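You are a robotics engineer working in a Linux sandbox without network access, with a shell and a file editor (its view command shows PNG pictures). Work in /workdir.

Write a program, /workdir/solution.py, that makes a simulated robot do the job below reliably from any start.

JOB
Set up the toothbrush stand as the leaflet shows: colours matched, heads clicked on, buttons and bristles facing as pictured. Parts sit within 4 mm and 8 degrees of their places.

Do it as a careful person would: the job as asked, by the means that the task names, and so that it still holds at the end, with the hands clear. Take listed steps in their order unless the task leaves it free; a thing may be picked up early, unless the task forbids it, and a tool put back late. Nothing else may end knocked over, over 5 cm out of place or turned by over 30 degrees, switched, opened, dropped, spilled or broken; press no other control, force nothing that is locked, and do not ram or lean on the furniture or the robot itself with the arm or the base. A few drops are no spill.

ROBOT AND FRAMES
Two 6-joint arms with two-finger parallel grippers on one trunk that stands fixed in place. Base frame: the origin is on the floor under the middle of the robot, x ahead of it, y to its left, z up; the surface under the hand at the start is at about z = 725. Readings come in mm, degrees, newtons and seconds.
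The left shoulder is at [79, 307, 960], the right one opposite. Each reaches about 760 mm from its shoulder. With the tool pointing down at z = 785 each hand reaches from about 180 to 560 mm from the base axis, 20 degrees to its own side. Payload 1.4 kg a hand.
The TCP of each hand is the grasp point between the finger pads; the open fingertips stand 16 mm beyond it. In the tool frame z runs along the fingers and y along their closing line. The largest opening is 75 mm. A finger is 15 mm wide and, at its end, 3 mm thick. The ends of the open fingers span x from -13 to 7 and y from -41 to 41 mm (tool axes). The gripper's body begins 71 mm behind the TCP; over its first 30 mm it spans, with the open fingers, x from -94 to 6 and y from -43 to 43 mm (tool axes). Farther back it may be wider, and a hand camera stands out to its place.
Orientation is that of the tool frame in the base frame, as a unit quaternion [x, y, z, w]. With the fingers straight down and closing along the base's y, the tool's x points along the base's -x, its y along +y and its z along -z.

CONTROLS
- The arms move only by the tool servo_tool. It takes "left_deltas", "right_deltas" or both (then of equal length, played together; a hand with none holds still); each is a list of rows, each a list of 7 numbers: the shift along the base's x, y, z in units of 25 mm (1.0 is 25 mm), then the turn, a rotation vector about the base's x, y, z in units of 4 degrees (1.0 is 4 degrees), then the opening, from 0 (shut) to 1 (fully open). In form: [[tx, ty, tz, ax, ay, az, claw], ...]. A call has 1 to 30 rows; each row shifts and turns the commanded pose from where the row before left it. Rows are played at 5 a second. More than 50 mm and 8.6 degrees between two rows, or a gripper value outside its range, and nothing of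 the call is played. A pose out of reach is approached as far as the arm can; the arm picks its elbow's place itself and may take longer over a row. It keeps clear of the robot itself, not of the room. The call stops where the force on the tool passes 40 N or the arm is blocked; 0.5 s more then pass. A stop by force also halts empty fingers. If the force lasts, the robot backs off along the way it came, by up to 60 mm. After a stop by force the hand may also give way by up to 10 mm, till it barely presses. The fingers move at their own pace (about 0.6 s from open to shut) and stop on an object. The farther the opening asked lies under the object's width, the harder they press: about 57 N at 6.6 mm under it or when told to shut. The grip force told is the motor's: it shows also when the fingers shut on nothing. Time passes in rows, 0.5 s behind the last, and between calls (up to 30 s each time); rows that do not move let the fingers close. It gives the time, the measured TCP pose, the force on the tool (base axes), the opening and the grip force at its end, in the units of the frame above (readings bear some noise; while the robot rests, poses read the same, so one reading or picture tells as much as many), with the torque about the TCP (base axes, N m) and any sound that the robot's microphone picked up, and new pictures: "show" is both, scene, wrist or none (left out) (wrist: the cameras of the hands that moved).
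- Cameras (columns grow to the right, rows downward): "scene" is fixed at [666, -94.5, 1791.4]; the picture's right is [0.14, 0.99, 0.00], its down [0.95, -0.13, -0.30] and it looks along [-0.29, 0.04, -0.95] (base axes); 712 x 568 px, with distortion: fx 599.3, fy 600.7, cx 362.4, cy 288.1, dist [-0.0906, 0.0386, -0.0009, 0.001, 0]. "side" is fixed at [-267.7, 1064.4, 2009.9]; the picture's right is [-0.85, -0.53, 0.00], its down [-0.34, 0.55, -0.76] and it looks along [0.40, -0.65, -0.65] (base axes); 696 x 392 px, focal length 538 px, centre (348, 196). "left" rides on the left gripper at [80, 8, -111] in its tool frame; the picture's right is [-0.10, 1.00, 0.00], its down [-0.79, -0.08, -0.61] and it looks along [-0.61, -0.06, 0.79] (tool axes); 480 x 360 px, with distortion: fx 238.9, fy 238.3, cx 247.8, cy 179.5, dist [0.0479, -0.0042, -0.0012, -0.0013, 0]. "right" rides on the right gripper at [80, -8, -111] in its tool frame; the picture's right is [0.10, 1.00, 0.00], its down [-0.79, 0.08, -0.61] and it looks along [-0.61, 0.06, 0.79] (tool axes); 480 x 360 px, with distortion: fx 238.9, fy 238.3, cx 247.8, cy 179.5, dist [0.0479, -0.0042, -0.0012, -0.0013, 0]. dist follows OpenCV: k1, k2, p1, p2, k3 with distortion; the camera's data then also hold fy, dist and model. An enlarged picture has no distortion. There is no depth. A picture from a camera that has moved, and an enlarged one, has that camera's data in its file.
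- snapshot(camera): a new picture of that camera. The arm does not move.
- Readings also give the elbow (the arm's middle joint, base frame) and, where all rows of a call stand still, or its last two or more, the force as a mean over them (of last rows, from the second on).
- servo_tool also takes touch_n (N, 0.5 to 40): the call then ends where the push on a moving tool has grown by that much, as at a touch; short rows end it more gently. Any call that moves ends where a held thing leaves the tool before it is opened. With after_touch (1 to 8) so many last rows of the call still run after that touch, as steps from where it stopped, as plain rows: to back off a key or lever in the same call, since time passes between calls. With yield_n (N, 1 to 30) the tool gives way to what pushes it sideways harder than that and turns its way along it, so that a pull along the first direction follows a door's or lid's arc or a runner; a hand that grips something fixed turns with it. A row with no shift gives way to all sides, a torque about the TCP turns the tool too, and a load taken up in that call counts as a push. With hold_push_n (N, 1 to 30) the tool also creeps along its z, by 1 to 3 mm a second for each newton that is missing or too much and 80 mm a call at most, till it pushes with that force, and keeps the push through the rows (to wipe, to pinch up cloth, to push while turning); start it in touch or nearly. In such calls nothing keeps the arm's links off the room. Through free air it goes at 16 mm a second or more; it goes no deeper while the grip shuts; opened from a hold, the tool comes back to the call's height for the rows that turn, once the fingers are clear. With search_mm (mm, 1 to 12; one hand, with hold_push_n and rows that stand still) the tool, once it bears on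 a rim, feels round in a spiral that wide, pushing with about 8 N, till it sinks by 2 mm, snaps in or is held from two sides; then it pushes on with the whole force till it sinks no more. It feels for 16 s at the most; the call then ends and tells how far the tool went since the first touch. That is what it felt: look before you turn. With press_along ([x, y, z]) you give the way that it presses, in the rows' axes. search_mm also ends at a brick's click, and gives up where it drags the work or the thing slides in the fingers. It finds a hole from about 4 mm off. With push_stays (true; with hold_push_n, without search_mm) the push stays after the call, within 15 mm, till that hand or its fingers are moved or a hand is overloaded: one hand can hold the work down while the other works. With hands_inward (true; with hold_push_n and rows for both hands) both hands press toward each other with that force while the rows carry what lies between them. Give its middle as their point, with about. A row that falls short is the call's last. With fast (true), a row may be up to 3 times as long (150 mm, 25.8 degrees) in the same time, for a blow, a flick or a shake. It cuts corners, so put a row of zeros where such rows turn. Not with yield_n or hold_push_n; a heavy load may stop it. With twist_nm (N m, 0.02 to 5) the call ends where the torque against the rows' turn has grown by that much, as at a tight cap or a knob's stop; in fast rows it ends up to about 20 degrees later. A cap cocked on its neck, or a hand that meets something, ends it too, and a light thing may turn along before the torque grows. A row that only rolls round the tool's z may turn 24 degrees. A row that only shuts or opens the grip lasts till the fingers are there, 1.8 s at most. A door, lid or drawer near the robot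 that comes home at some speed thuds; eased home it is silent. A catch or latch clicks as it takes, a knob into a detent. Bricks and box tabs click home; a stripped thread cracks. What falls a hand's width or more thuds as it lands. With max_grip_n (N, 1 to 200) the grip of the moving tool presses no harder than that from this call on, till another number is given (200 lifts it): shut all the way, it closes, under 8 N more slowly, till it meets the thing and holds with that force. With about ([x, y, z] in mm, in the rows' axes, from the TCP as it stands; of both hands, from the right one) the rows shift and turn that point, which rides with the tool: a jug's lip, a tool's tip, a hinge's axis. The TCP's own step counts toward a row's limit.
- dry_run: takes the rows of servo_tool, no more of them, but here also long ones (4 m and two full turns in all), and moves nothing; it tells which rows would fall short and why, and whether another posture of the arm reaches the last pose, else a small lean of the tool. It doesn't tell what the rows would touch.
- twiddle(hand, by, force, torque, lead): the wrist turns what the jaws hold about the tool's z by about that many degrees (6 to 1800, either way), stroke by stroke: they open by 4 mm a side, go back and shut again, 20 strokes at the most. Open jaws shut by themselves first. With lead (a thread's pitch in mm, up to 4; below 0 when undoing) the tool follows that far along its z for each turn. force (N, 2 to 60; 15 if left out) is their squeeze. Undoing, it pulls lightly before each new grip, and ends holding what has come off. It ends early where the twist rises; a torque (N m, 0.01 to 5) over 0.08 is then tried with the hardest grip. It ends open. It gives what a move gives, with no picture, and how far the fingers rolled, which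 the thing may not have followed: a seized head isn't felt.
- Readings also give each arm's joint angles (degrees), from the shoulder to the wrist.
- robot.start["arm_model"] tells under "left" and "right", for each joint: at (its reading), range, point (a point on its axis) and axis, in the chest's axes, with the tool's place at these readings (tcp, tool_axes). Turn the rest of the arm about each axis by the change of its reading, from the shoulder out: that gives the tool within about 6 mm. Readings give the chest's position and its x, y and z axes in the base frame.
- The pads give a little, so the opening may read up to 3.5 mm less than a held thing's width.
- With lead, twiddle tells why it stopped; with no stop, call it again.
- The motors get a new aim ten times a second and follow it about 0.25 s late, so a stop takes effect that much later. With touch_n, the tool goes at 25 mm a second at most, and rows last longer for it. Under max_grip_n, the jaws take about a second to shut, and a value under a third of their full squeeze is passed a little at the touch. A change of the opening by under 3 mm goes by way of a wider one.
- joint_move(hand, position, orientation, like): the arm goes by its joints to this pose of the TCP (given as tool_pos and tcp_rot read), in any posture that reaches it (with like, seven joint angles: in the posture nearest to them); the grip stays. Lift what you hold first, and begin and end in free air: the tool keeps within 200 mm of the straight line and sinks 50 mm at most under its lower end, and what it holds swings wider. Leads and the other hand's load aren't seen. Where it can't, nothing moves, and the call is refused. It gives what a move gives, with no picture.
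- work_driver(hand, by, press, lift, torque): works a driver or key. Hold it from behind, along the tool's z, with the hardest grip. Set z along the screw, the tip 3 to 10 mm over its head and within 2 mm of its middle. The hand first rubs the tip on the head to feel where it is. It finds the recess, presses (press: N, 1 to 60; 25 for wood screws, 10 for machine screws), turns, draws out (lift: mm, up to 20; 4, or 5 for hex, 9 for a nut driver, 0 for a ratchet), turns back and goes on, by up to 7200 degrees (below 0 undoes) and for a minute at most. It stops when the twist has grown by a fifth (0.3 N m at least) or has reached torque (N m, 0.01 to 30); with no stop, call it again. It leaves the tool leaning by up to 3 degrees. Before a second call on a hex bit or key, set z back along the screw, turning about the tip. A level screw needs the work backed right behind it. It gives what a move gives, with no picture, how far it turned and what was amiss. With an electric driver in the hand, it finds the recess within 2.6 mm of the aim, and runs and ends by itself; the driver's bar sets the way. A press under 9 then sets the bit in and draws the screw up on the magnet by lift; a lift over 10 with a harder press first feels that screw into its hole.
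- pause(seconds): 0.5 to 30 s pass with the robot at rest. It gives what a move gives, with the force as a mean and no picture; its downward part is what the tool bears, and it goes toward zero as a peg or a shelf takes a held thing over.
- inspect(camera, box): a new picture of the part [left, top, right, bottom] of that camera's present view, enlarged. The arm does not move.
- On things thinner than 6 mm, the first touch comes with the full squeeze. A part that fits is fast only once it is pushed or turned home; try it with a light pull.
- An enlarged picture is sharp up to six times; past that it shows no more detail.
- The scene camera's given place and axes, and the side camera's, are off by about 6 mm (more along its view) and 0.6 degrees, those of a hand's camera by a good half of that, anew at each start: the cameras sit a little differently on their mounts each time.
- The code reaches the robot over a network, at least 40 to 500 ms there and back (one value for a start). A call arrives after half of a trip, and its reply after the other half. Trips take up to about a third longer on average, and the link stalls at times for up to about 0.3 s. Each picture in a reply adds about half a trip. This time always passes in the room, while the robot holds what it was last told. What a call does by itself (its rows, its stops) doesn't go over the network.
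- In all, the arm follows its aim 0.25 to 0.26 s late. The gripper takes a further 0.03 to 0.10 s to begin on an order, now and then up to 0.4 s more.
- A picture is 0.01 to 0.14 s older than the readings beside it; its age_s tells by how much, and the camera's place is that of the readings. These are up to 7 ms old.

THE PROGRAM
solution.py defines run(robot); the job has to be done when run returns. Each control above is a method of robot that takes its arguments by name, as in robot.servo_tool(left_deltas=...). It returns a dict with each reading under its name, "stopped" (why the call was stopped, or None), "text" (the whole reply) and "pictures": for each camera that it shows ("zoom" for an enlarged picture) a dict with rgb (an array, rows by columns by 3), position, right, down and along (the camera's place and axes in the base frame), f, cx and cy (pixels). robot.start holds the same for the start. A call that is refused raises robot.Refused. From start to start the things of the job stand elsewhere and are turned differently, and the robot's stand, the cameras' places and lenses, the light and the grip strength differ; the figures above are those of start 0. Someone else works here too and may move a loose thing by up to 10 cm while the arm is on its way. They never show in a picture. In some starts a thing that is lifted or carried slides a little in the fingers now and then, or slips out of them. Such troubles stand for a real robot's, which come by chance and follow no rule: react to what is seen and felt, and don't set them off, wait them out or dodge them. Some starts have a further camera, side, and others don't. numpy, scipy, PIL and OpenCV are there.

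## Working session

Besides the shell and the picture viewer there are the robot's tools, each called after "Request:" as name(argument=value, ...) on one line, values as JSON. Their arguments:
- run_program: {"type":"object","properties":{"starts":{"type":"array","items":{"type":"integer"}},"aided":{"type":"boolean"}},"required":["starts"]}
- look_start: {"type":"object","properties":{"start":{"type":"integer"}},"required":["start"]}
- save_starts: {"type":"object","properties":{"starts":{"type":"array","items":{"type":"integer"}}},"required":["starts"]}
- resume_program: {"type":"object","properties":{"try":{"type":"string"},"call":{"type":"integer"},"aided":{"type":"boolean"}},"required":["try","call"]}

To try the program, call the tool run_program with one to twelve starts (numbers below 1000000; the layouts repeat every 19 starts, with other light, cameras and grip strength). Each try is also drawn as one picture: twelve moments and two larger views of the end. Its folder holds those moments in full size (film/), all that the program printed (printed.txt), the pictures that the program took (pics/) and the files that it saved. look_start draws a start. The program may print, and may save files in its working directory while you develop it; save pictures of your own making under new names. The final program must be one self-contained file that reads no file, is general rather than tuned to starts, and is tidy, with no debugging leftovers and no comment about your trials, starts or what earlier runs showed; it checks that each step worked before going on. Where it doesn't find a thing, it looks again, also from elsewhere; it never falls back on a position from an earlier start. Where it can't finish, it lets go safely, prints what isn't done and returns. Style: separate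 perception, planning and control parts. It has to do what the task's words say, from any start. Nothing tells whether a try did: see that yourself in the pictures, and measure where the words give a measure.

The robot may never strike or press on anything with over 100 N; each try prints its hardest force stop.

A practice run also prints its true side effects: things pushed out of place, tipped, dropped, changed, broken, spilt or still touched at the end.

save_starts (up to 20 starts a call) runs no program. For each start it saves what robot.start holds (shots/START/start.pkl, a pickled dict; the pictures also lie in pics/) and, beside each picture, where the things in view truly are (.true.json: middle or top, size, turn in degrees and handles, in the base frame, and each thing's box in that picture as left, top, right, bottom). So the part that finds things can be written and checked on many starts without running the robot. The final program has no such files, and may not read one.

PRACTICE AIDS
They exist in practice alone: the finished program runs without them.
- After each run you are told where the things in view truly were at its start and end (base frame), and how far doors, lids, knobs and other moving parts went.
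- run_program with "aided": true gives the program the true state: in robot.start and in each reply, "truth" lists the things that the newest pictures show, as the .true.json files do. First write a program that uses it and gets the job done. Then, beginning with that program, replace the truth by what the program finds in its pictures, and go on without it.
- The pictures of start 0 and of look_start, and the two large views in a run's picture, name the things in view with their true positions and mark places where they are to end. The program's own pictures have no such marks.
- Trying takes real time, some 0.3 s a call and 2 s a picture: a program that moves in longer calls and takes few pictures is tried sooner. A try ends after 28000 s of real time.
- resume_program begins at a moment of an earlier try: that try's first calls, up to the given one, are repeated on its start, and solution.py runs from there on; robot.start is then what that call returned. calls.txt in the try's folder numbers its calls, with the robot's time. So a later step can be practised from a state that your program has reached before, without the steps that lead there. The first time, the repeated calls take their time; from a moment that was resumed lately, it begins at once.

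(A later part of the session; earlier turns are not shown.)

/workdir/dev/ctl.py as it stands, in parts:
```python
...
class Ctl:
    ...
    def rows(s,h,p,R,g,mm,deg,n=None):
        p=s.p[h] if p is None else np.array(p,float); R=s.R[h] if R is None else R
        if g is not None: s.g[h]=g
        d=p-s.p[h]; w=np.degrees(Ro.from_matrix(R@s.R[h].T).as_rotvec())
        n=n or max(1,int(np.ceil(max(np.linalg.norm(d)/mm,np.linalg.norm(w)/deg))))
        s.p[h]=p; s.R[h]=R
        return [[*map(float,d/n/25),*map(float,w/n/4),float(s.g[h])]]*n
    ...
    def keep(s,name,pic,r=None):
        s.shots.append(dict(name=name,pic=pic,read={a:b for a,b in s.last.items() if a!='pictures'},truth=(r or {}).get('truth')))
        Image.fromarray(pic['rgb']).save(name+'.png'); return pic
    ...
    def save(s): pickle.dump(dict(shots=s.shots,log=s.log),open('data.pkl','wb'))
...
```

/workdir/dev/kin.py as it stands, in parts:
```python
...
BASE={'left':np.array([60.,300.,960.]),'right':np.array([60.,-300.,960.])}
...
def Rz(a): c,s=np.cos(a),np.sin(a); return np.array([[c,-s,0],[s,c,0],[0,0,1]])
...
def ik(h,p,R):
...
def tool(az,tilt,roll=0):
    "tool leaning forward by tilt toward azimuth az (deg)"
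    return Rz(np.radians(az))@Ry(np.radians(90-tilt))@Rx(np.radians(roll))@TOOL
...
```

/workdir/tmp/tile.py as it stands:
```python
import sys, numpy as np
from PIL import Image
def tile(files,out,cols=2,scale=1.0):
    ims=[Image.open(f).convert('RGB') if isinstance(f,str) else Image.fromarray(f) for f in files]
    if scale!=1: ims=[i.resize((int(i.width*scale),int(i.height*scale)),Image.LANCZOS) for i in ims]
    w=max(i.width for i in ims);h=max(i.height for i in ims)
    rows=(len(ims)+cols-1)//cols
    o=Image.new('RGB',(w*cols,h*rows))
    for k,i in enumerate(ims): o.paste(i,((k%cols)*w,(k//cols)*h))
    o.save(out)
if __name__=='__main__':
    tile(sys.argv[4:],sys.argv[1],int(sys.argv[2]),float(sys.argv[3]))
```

```bash
cd /workdir; for r in runs/00[678]*; do echo $r; cut -c1-250 $r/printed.txt | grep -v '^left_\|^right_\|^chest'; done
```

```text
runs/006_start14
18:24:21
2s  right cmd [ 500. -520.  950.] err [0.3 0.  1.3] [ 0.  -0.5  0.1] F [-3.1, 1.2, -1.4] w 74.9 0.0  
4s  right cmd [ 680. -470.  860.] err [-2.  -1.1  0.8] [-0.   0.3  0.4] F [-0.8, -0.7, -0.5] w 74.9 0.1  
9s  right cmd [ 680. -470.  735.] err [-1.2 -1.2 32.2] [-0.1  0.1  0.2] F [-0.6, 0.3, 0.3] w 74.9 0.0 stopped in row 21 (right hand): the force on the tool changed by as much as was asked; the commanded pose now lies on the row's line, as far along a
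clock: 9.4
right joints allow a turn about the tool's z of: [120.0, -120.0]
stopped in row 21 (right hand): the force on the tool changed by as much as was asked; the commanded pose now lies on the row's line, as far along as the tool got
12s  right cmd [ 680. -470.  860.] err [ 1.3 -0.1 -5.7] [0.1 0.2 0.2] F [1.5, 0.0, -0.7] w 74.9 0.1  
18:24:34
runs/006_start15
18:24:20
2s  right cmd [ 330. -330.  950.] err [-0.2 -0.8  0.4] [-0.   0.1  0.1] F [0.9, 0.5, 1.2] w 75.0 0.0  
6s  right cmd [ 330. -330.  950.] err [-1.1  0.2 -0.7] [ 0.2 -0.1 -0.2] F [-1.0, 0.6, -0.5] w 0.1 37.6  
10s  right cmd [ 330. -330.  950.] err [-0.7 -1.  -1.2] [ 0.1  0.2 -0.1] F [-0.7, -0.8, -0.5] w 75.1 0.1  
16s  right cmd [ 330. -330.  950.] err [ 0.1  1.3 -0.7] [0.2 0.  0.3] F [-0.7, -0.5, 0.2] w 75.1 0.0  
18:24:43
runs/006_start7
18:24:22
2s  left cmd [ 400.  150. 1000.] err [-9.  16.9  0.8] [-0.6 -0.1 -0.2] F [-1.4, 0.3, -0.4] w 75.0 0.0  ['left hand out of reach, approached as far as the arm can: row 8 (row 8: joint 4 at its end (1 is at the shoulder); short by 20.0 mm and 0.0 degre
4s  left cmd [541.2 -13.4 902. ] err [-11.1  17.9   2.8] [-0.2 -0.3  0.1] F [-2.0, 1.6, 0.6] w 75.0 0.1  
7s  left cmd [541.2 -13.4 752. ] err [-9.5 18.3  3.5] [-0.2 -0.3  0. ] F [-2.3, 1.2, 0.8] w 75.0 0.0  
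10s  left cmd [541.2 -13.4 752. ] err [-9.9  9.8  6.4] [-1.5 -0.4 -1. ] F [-0.6, -1.5, 1.4] w 37.6 56.2  
12s  left cmd [541.2 -13.4 777. ] err [-14.7  13.8 -16.9] [-0.5  0.6 -0.7] F [1.0, -0.8, -4.1] w 37.1 55.9  
16s  left cmd [541.2 -13.4 802. ] err [-27.4  25.4 -32. ] [ 2.   4.4 -0.5] F [-0.2, -1.1, -6.0] w 37.1 55.7  
clock: 15.5
left joints allow a turn about the tool's z of: [140.0, -100.0]
20s  left cmd [481.2 -13.4 802. ] err [-13.6  29.  -22.4] [1.7 1.5 1.3] F [0.7, 0.1, -6.1] w 37.6 55.1  
24s  left cmd [481.2 -13.4 752. ] err [-16.4  30.2  10.6] [1.5 2.  1.1] F [-2.1, 3.8, 4.3] w 37.5 54.7  
26s  left cmd [481.2 -13.4 752. ] err [-8.3 20.9  6.9] [-0.1 -0.3  0.7] F [-2.5, 0.8, 0.4] w 75.4 0.1  
28s  left cmd [481.2 -13.4 952. ] err [-8.1 19.3 -7.1] [-0.5 -0.9 -0.1] F [-0.7, 0.2, 0.7] w 75.4 0.1  ['left hand out of reach, approached as far as the arm can: row 5 (row 5: joint 4 at its end (1 is at the shoulder); short by 11.0 mm and 0.0 degre
18:24:52
```

```bash
cd /workdir; python3 tmp/tile.py tmp/a.png 2 1 runs/006_start15/s{1,2,3,4}.png; python3 tmp/tile.py tmp/b.png 2 1 runs/006_start14/s{1,2}.png runs/006_start7/s{2,3}.png; python3 tmp/tile.py tmp/c.png 3 1 runs/006_start15/{a,b}.png runs/006_start14/a.png runs/006_start7/{a,b,c}.png
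```

```text
(no output)
```

View /workdir/tmp/a.png

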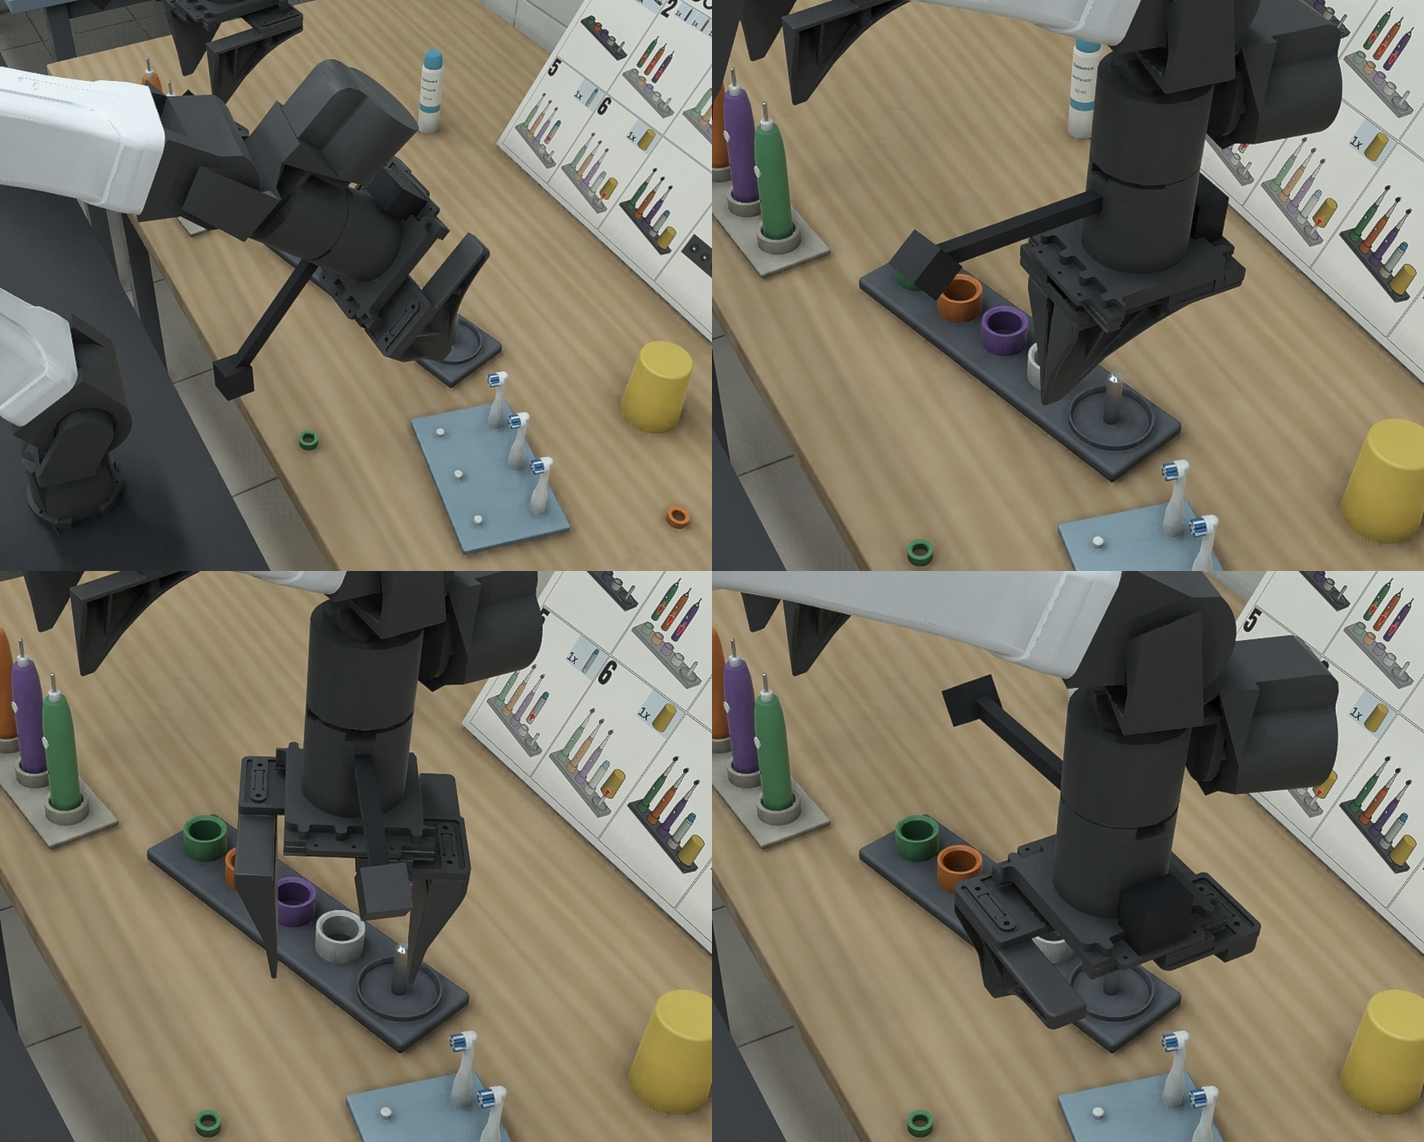

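View /workdir/tmp/b.png

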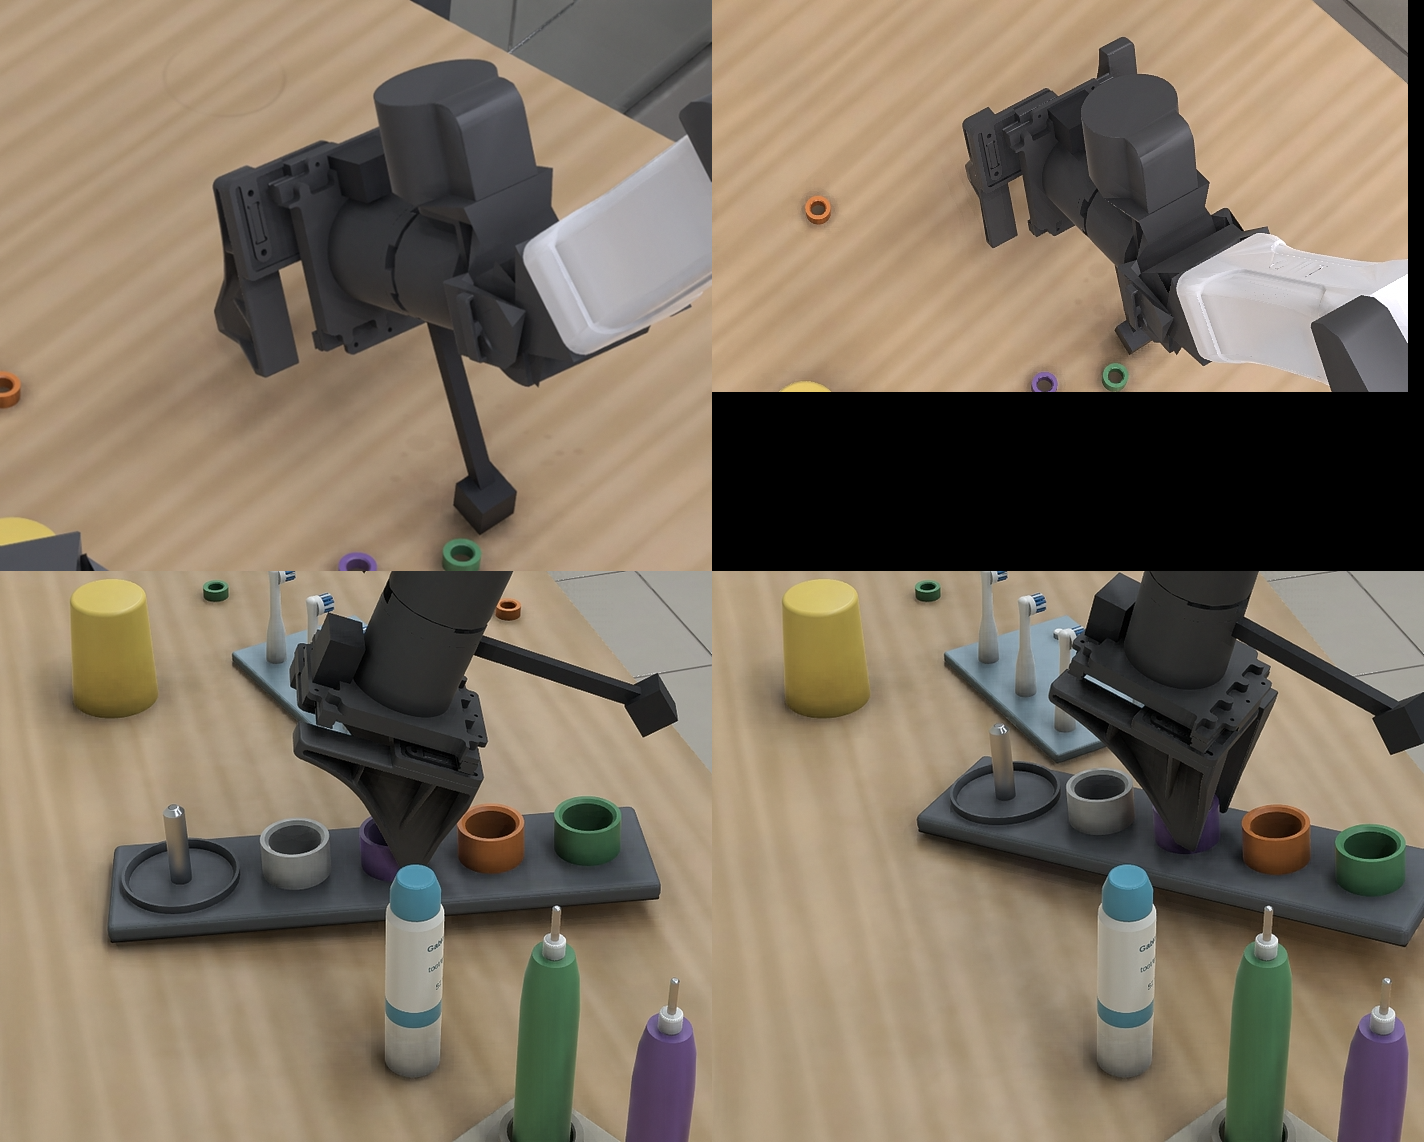

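View /workdir/tmp/c.png

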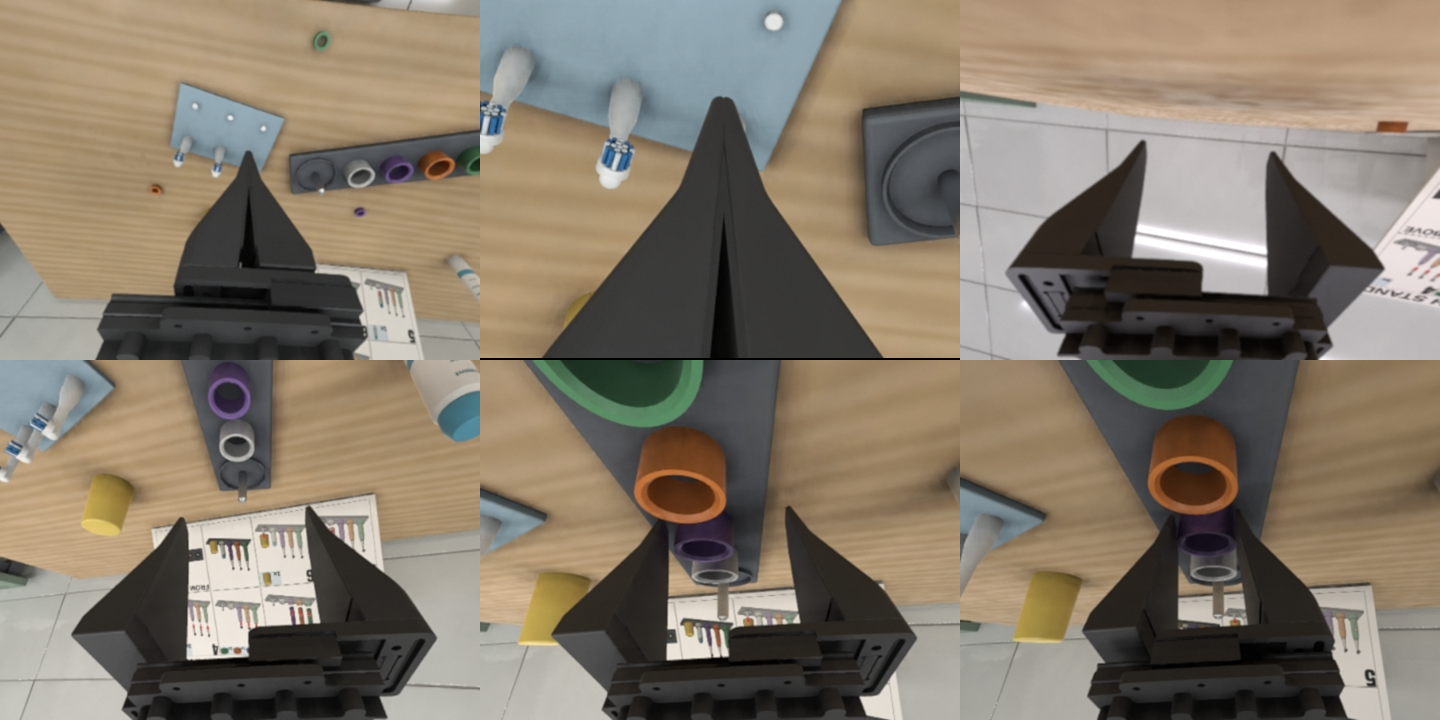

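Request:
save_starts(starts=[19,20,21,22,23,24,25,26,27,28,29,30,31,32,33,34,35,36,37])

```text
shots/19: start.pkl, pics/000_scene.true.json, pics/000_right.true.json, pics/000_left.true.json, pics/000_side.true.json
shots/20: start.pkl, pics/000_scene.true.json, pics/000_right.true.json, pics/000_left.true.json, pics/000_side.true.json
shots/21: start.pkl, pics/000_scene.true.json, pics/000_right.true.json, pics/000_left.true.json, pics/000_side.true.json
shots/22: start.pkl, pics/000_scene.true.json, pics/000_right.true.json, pics/000_left.true.json, pics/000_side.true.json
shots/23: start.pkl, pics/000_scene.true.json, pics/000_right.true.json, pics/000_left.true.json, pics/000_side.true.json
shots/24: start.pkl, pics/000_scene.true.json, pics/000_right.true.json, pics/000_left.true.json, pics/000_side.true.json
shots/25: start.pkl, pics/000_scene.true.json, pics/000_right.true.json, pics/000_left.true.json, pics/000_side.true.json
shots/26: start.pkl, pics/000_scene.true.json, pics/000_right.true.json, pics/000_left.true.json, pics/000_side.true.json
shots/27: start.pkl, pics/000_scene.true.json, pics/000_right.true.json, pics/000_left.true.json, pics/000_side.true.json
shots/28: start.pkl, pics/000_scene.true.json, pics/000_right.true.json, pics/000_left.true.json, pics/000_side.true.json
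shots/29: start.pkl, pics/000_scene.true.json, pics/000_right.true.json, pics/000_left.true.json, pics/000_side.true.json
shots/30: start.pkl, pics/000_scene.true.json, pics/000_right.true.json, pics/000_left.true.json, pics/000_side.true.json
shots/31: start.pkl, pics/000_scene.true.json, pics/000_right.true.json, pics/000_left.true.json, pics/000_side.true.json
shots/32: start.pkl, pics/000_scene.true.json, pics/000_right.true.json, pics/000_left.true.json, pics/000_side.true.json
shots/33: start.pkl, pics/000_scene.true.json, pics/000_right.true.json, pics/000_left.true.json, pics/000_side.true.json
shots/34: start.pkl, pics/000_scene.true.json, pics/000_right.true.json, pics/000_left.true.json, pics/000_side.true.json
shots/35: start.pkl, pics/000_scene.true.json, pics/000_right.true.json, pics/000_left.true.json, pics/000_side.true.json
shots/36: start.pkl, pics/000_scene.true.json, pics/000_right.true.json, pics/000_left.true.json, pics/000_side.true.json
shots/37: start.pkl, pics/000_scene.true.json, pics/000_right.true.json, pics/000_left.true.json, pics/000_side.true.json
```

```bash
cd /workdir; cat > tmp/q.py <<'E'
import sys; sys.path.insert(0,'dev'); sys.path.insert(0,'tmp')
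from ctl import *
import json,cv2
from tile import tile
ims=[];ims2=[]
for s in range(38):
    d=pickle.load(open(f'shots/{s}/start.pkl','rb'))
    t=json.load(open(f'shots/{s}/pics/000_scene.true.json'))['things']
    if s>=19: print(s,list(d['pictures']),d['pictures']['scene']['position'],d['pictures']['scene']['rgb'].shape,t[0]['centre'],t[0]['yaw'],d['left_tool_pos'],[round(d['pictures'][h][k],1) for h in BASE for k in('f','cx','cy')],d['pictures']['left']['rgb'].shape,d['pictures']['left']['dist'])
    ims.append(d['pictures']['right']['rgb']);ims2.append(d['pictures']['left']['rgb'])
tile(ims[:20],'tmp/a.png',5,0.65);tile(ims2[18:38],'tmp/b.png',5,0.65)
E
python3 tmp/q.py
```

```text
19 ['scene', 'right', 'left', 'side'] [ 296.7  552.8 1644.3] (568, 712, 3) [377.0, -76.0, 755.0] -78.0 [376.6, 446.5, 944.9] [238.9, 247.8, 179.5, 238.9, 247.8, 179.5] (360, 480, 3) [ 0. -0. -0. -0.  0.]
20 ['scene', 'right', 'left', 'side'] [ 173.8 -603.5 1461. ] (568, 712, 3) [557.0, -4.0, 755.0] -109.0 [358.0, 165.7, 944.3] [238.9, 247.8, 179.5, 238.9, 247.8, 179.5] (360, 480, 3) [ 0. -0. -0. -0.  0.]
21 ['scene', 'right', 'left', 'side'] [ 267.1  797.2 1365.3] (568, 712, 3) [457.0, 118.0, 755.0] -171.0 [301.9, 143.1, 1007.9] [238.9, 247.8, 179.5, 238.9, 247.8, 179.5] (360, 480, 3) [ 0. -0. -0. -0.  0.]
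22 ['scene', 'right', 'left', 'side'] [  63.3 -812.2 1343.5] (568, 712, 3) [503.0, -71.0, 755.0] -28.0 [322.9, 91.0, 944.4] [238.9, 247.8, 179.5, 238.9, 247.8, 179.5] (360, 480, 3) [ 0. -0. -0. -0.  0.]
23 ['scene', 'right', 'left', 'side'] [ 150.8  648.4 1528.3] (568, 712, 3) [555.0, 44.0, 755.0] -144.0 [298.2, 151.1, 1012.8] [238.9, 247.8, 179.5, 238.9, 247.8, 179.5] (360, 480, 3) [ 0. -0. -0. -0.  0.]
24 ['scene', 'right', 'left', 'side'] [ 719.5 -562.2 1702.9] (568, 712, 3) [647.0, 9.0, 755.0] 82.0 [365.5, 152.6, 944.4] [238.9, 247.8, 179.5, 238.9, 247.8, 179.5] (360, 480, 3) [ 0. -0. -0. -0.  0.]
25 ['scene', 'right', 'left', 'side'] [ 694.9 -583.1 1511. ] (568, 712, 3) [466.0, -72.0, 755.0] -88.0 [272.4, 33.7, 945.0] [238.9, 247.8, 179.5, 238.9, 247.8, 179.5] (360, 480, 3) [ 0. -0. -0. -0.  0.]
26 ['scene', 'right', 'left', 'side'] [ 738.1 -517.1 1676.4] (568, 712, 3) [548.0, -15.0, 755.0] -13.0 [277.6, 441.3, 1015.7] [238.9, 247.8, 179.5, 238.9, 247.8, 179.5] (360, 480, 3) [ 0. -0. -0. -0.  0.]
27 ['scene', 'right', 'left', 'side'] [ 338.  -706.9 1458. ] (568, 712, 3) [593.0, -84.0, 755.0] 18.0 [310.9, 119.5, 1000.3] [238.9, 247.8, 179.5, 238.9, 247.8, 179.5] (360, 480, 3) [ 0. -0. -0. -0.  0.]
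28 ['scene', 'right', 'left', 'side'] [ 299.7 -667.8 1438.4] (568, 712, 3) [698.0, 47.0, 755.0] -101.0 [341.9, 197.0, 943.6] [238.9, 247.8, 179.5, 238.9, 247.8, 179.5] (360, 480, 3) [ 0. -0. -0. -0.  0.]
29 ['scene', 'right', 'left', 'side'] [ 618.3  463.  1513.6] (568, 712, 3) [405.0, -48.0, 755.0] -22.0 [269.0, 43.7, 945.1] [238.9, 247.8, 179.5, 238.9, 247.8, 179.5] (360, 480, 3) [ 0. -0. -0. -0.  0.]
30 ['scene', 'right', 'left', 'side'] [ 325.2  814.4 1438. ] (568, 712, 3) [529.0, 80.0, 755.0] 7.0 [259.9, 462.4, 1012.8] [238.9, 247.8, 179.5, 238.9, 247.8, 179.5] (360, 480, 3) [ 0. -0. -0. -0.  0.]
31 ['scene', 'right', 'left', 'side'] [ 748.1  465.3 1567.7] (568, 712, 3) [492.0, -55.0, 755.0] -95.0 [315.7, 109.3, 944.3] [238.9, 247.8, 179.5, 238.9, 247.8, 179.5] (360, 480, 3) [ 0. -0. -0. -0.  0.]
32 ['scene', 'right', 'left', 'side'] [ 687.5 -630.5 1574. ] (568, 712, 3) [584.0, 122.0, 755.0] 122.0 [279.3, 182.9, 1018.6] [238.9, 247.8, 179.5, 238.9, 247.8, 179.5] (360, 480, 3) [ 0. -0. -0. -0.  0.]
33 ['scene', 'right', 'left', 'side'] [ 308.3 -670.6 1639.6] (568, 712, 3) [603.0, 3.0, 755.0] 15.0 [265.9, 60.6, 998.5] [238.9, 247.8, 179.5, 238.9, 247.8, 179.5] (360, 480, 3) [ 0. -0. -0. -0.  0.]
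34 ['scene', 'right', 'left', 'side'] [ 751.3  570.2 1469.5] (568, 712, 3) [440.0, -96.0, 755.0] -76.0 [268.2, 45.3, 993.3] [238.9, 247.8, 179.5, 238.9, 247.8, 179.5] (360, 480, 3) [ 0. -0. -0. -0.  0.]
35 ['scene', 'right', 'left', 'side'] [ 284.9  663.8 1329.2] (568, 712, 3) [594.0, -16.0, 755.0] -178.0 [311.0, 119.9, 944.6] [238.9, 247.8, 179.5, 238.9, 247.8, 179.5] (360, 480, 3) [ 0. -0. -0. -0.  0.]
36 ['scene', 'right', 'left', 'side'] [ 479.   655.6 1385.4] (568, 712, 3) [417.0, -141.0, 755.0] -98.0 [272.4, 27.8, 945.0] [238.9, 247.8, 179.5, 238.9, 247.8, 179.5] (360, 480, 3) [ 0. -0. -0. -0.  0.]
37 ['scene', 'right', 'left', 'side'] [ 779.4  563.2 1490.5] (568, 712, 3) [491.0, 9.0, 755.0] 5.0 [319.0, 98.9, 944.4] [238.9, 247.8, 179.5, 238.9, 247.8, 179.5] (360, 480, 3) [ 0. -0. -0. -0.  0.]
```

View /workdir/tmp/a.png

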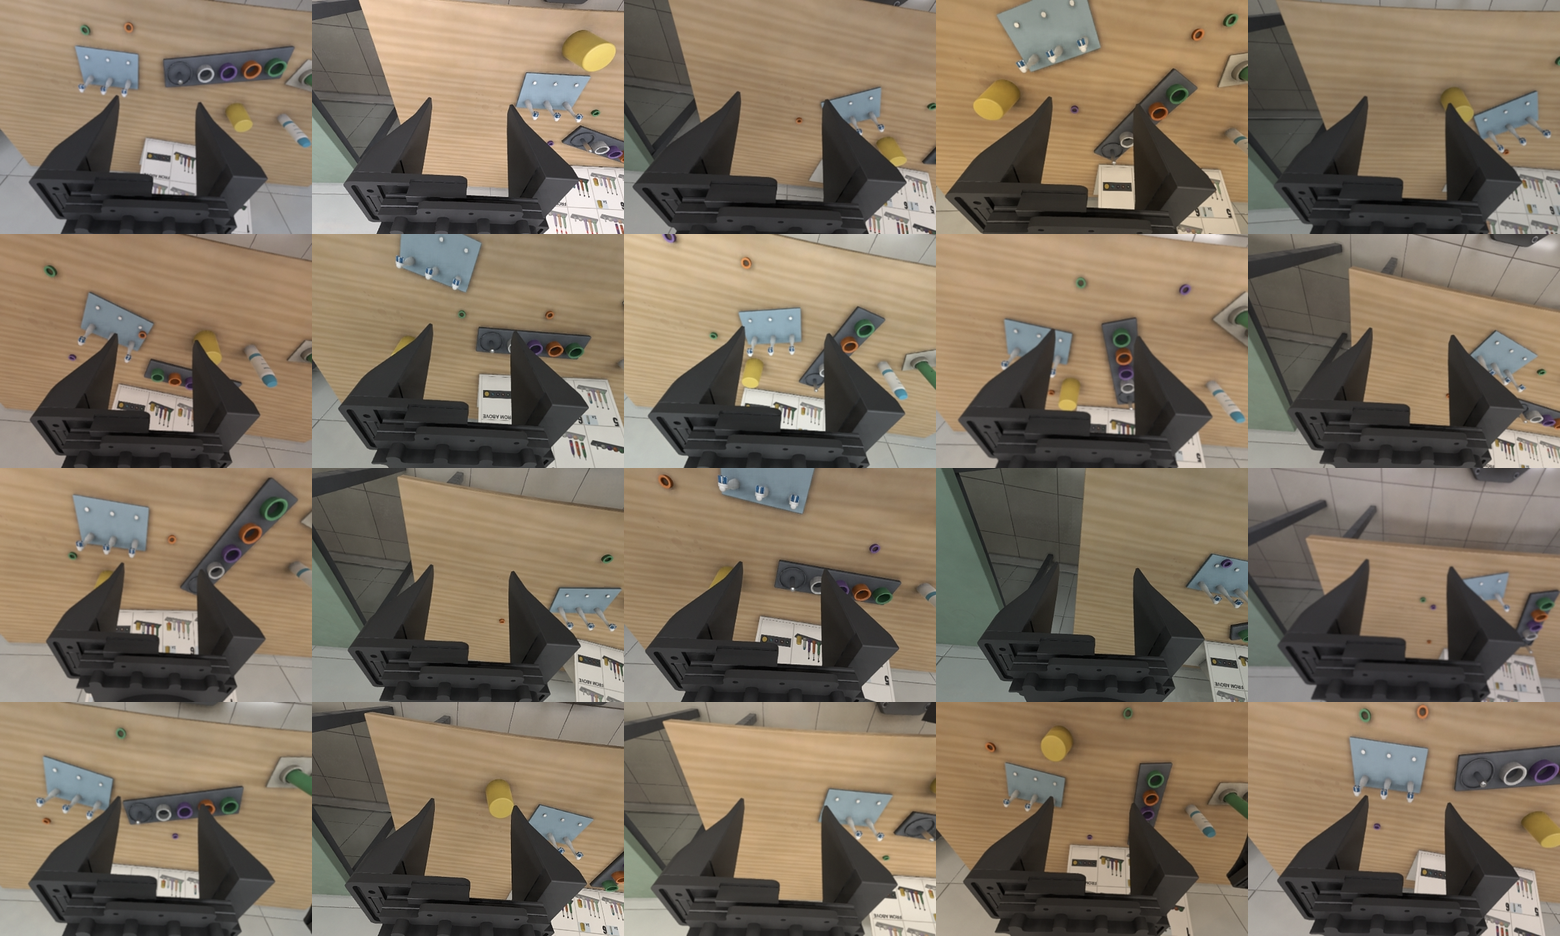

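View /workdir/tmp/b.png

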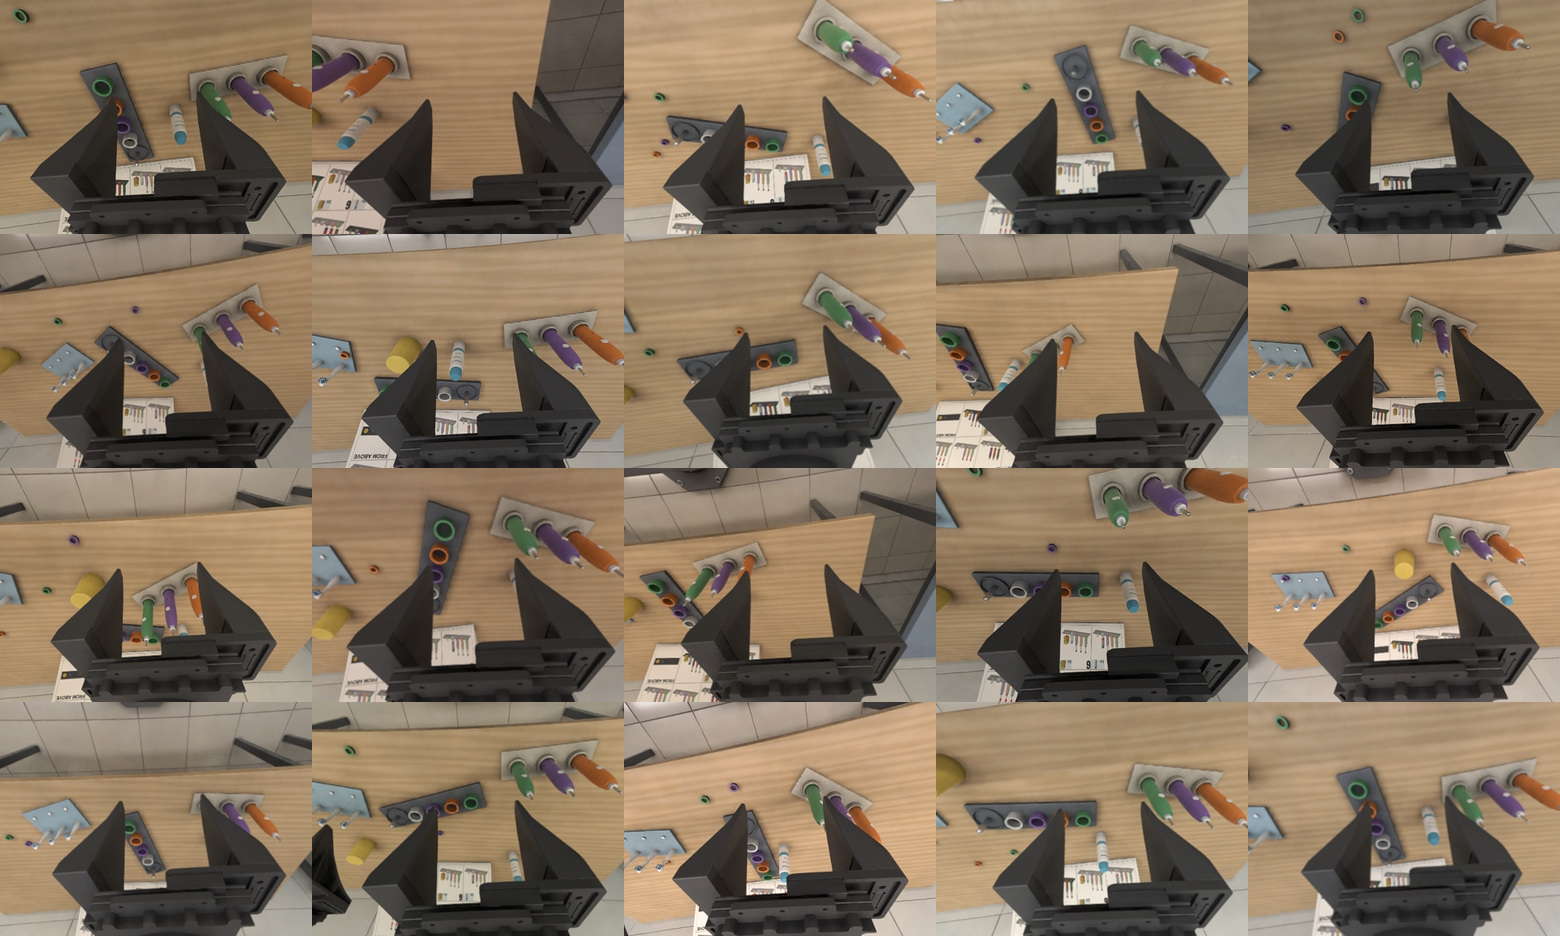

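```bash
cd /workdir; cat > solution.py <<'E'
import sys; sys.path.insert(0,'/workdir/dev')
from ctl import *
def run(robot):
    c=Ctl(robot); print(time.strftime('%X'))
    try: job(c)
    finally: c.save(); print(time.strftime('%X'))
POSES=[(0,260,1020,20,0),(35,280,1020,20,0),(0,350,950,0,70),(35,400,960,10,-35),(-15,330,1000,25,20),(20,450,980,30,40),(5,400,950,0,-10),(25,500,980,40,0)]
def pose(h,a,r,z,t,d):
    s=-1 if h=='left' else 1
    return BASE[h]+Rz(np.radians(s*a))@[r,0,z-960],tool(s*(a+d),t)
def both(c,A,B,name,show):
    n=2
    for h,(p,R) in (('left',A),('right',B)):
        n=max(n,int(np.ceil(max(np.linalg.norm(p-c.p[h])/40,np.degrees(Ro.from_matrix(R@c.R[h].T).magnitude())/8))))
    Z=[[0]*6+[1.]]
    r=c.r.servo_tool(left_deltas=c.rows('left',*A,1.,0,0,n)+Z,right_deltas=c.rows('right',*B,1.,0,0,n)+Z,show=show); c.last=r
    print(name,r['stopped'],[l[:150] for l in r['text'].split('\n') if 'reach' in l],[c.pose(h)[0]-c.p[h] for h in BASE])
    for k,p in r['pictures'].items(): c.keep(f'{name}_{k}',p,r)
def job(c):
    n=len(POSES)
    both(c,pose('left',*POSES[0]),pose('right',*POSES[0]),'p0','both')
    for i in range(1,n+1):
        both(c,pose('left',*POSES[i%n]),pose('right',*POSES[(i+1)%n]),f'p{i}','both' if i==4 else 'wrist')
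E
python3 - <<'E'
import sys; sys.path.insert(0,'/workdir')
from solution import *
for P in POSES: print(np.degrees(ik('right',*pose('right',*P))))
E
```

```text
[  0.  -10.8  15.1  65.7   0.    0. ]
[35.  -6.5 11.5 65.   0.  -0. ]
[  6.5  21.2  -3.9  72.7   0.  -63.5]
[ 33.8  29.3 -18.9  71.2  -5.6  33.4]
[-17.    0.1  10.7  55.9   9.1 -20.1]
[ 16.   26.2 -16.4  57.6  20.3 -39.9]
[  4.   41.  -34.2  83.3  -0.    9. ]
[25.  23.9 -8.2 34.2  0.  -0. ]
```

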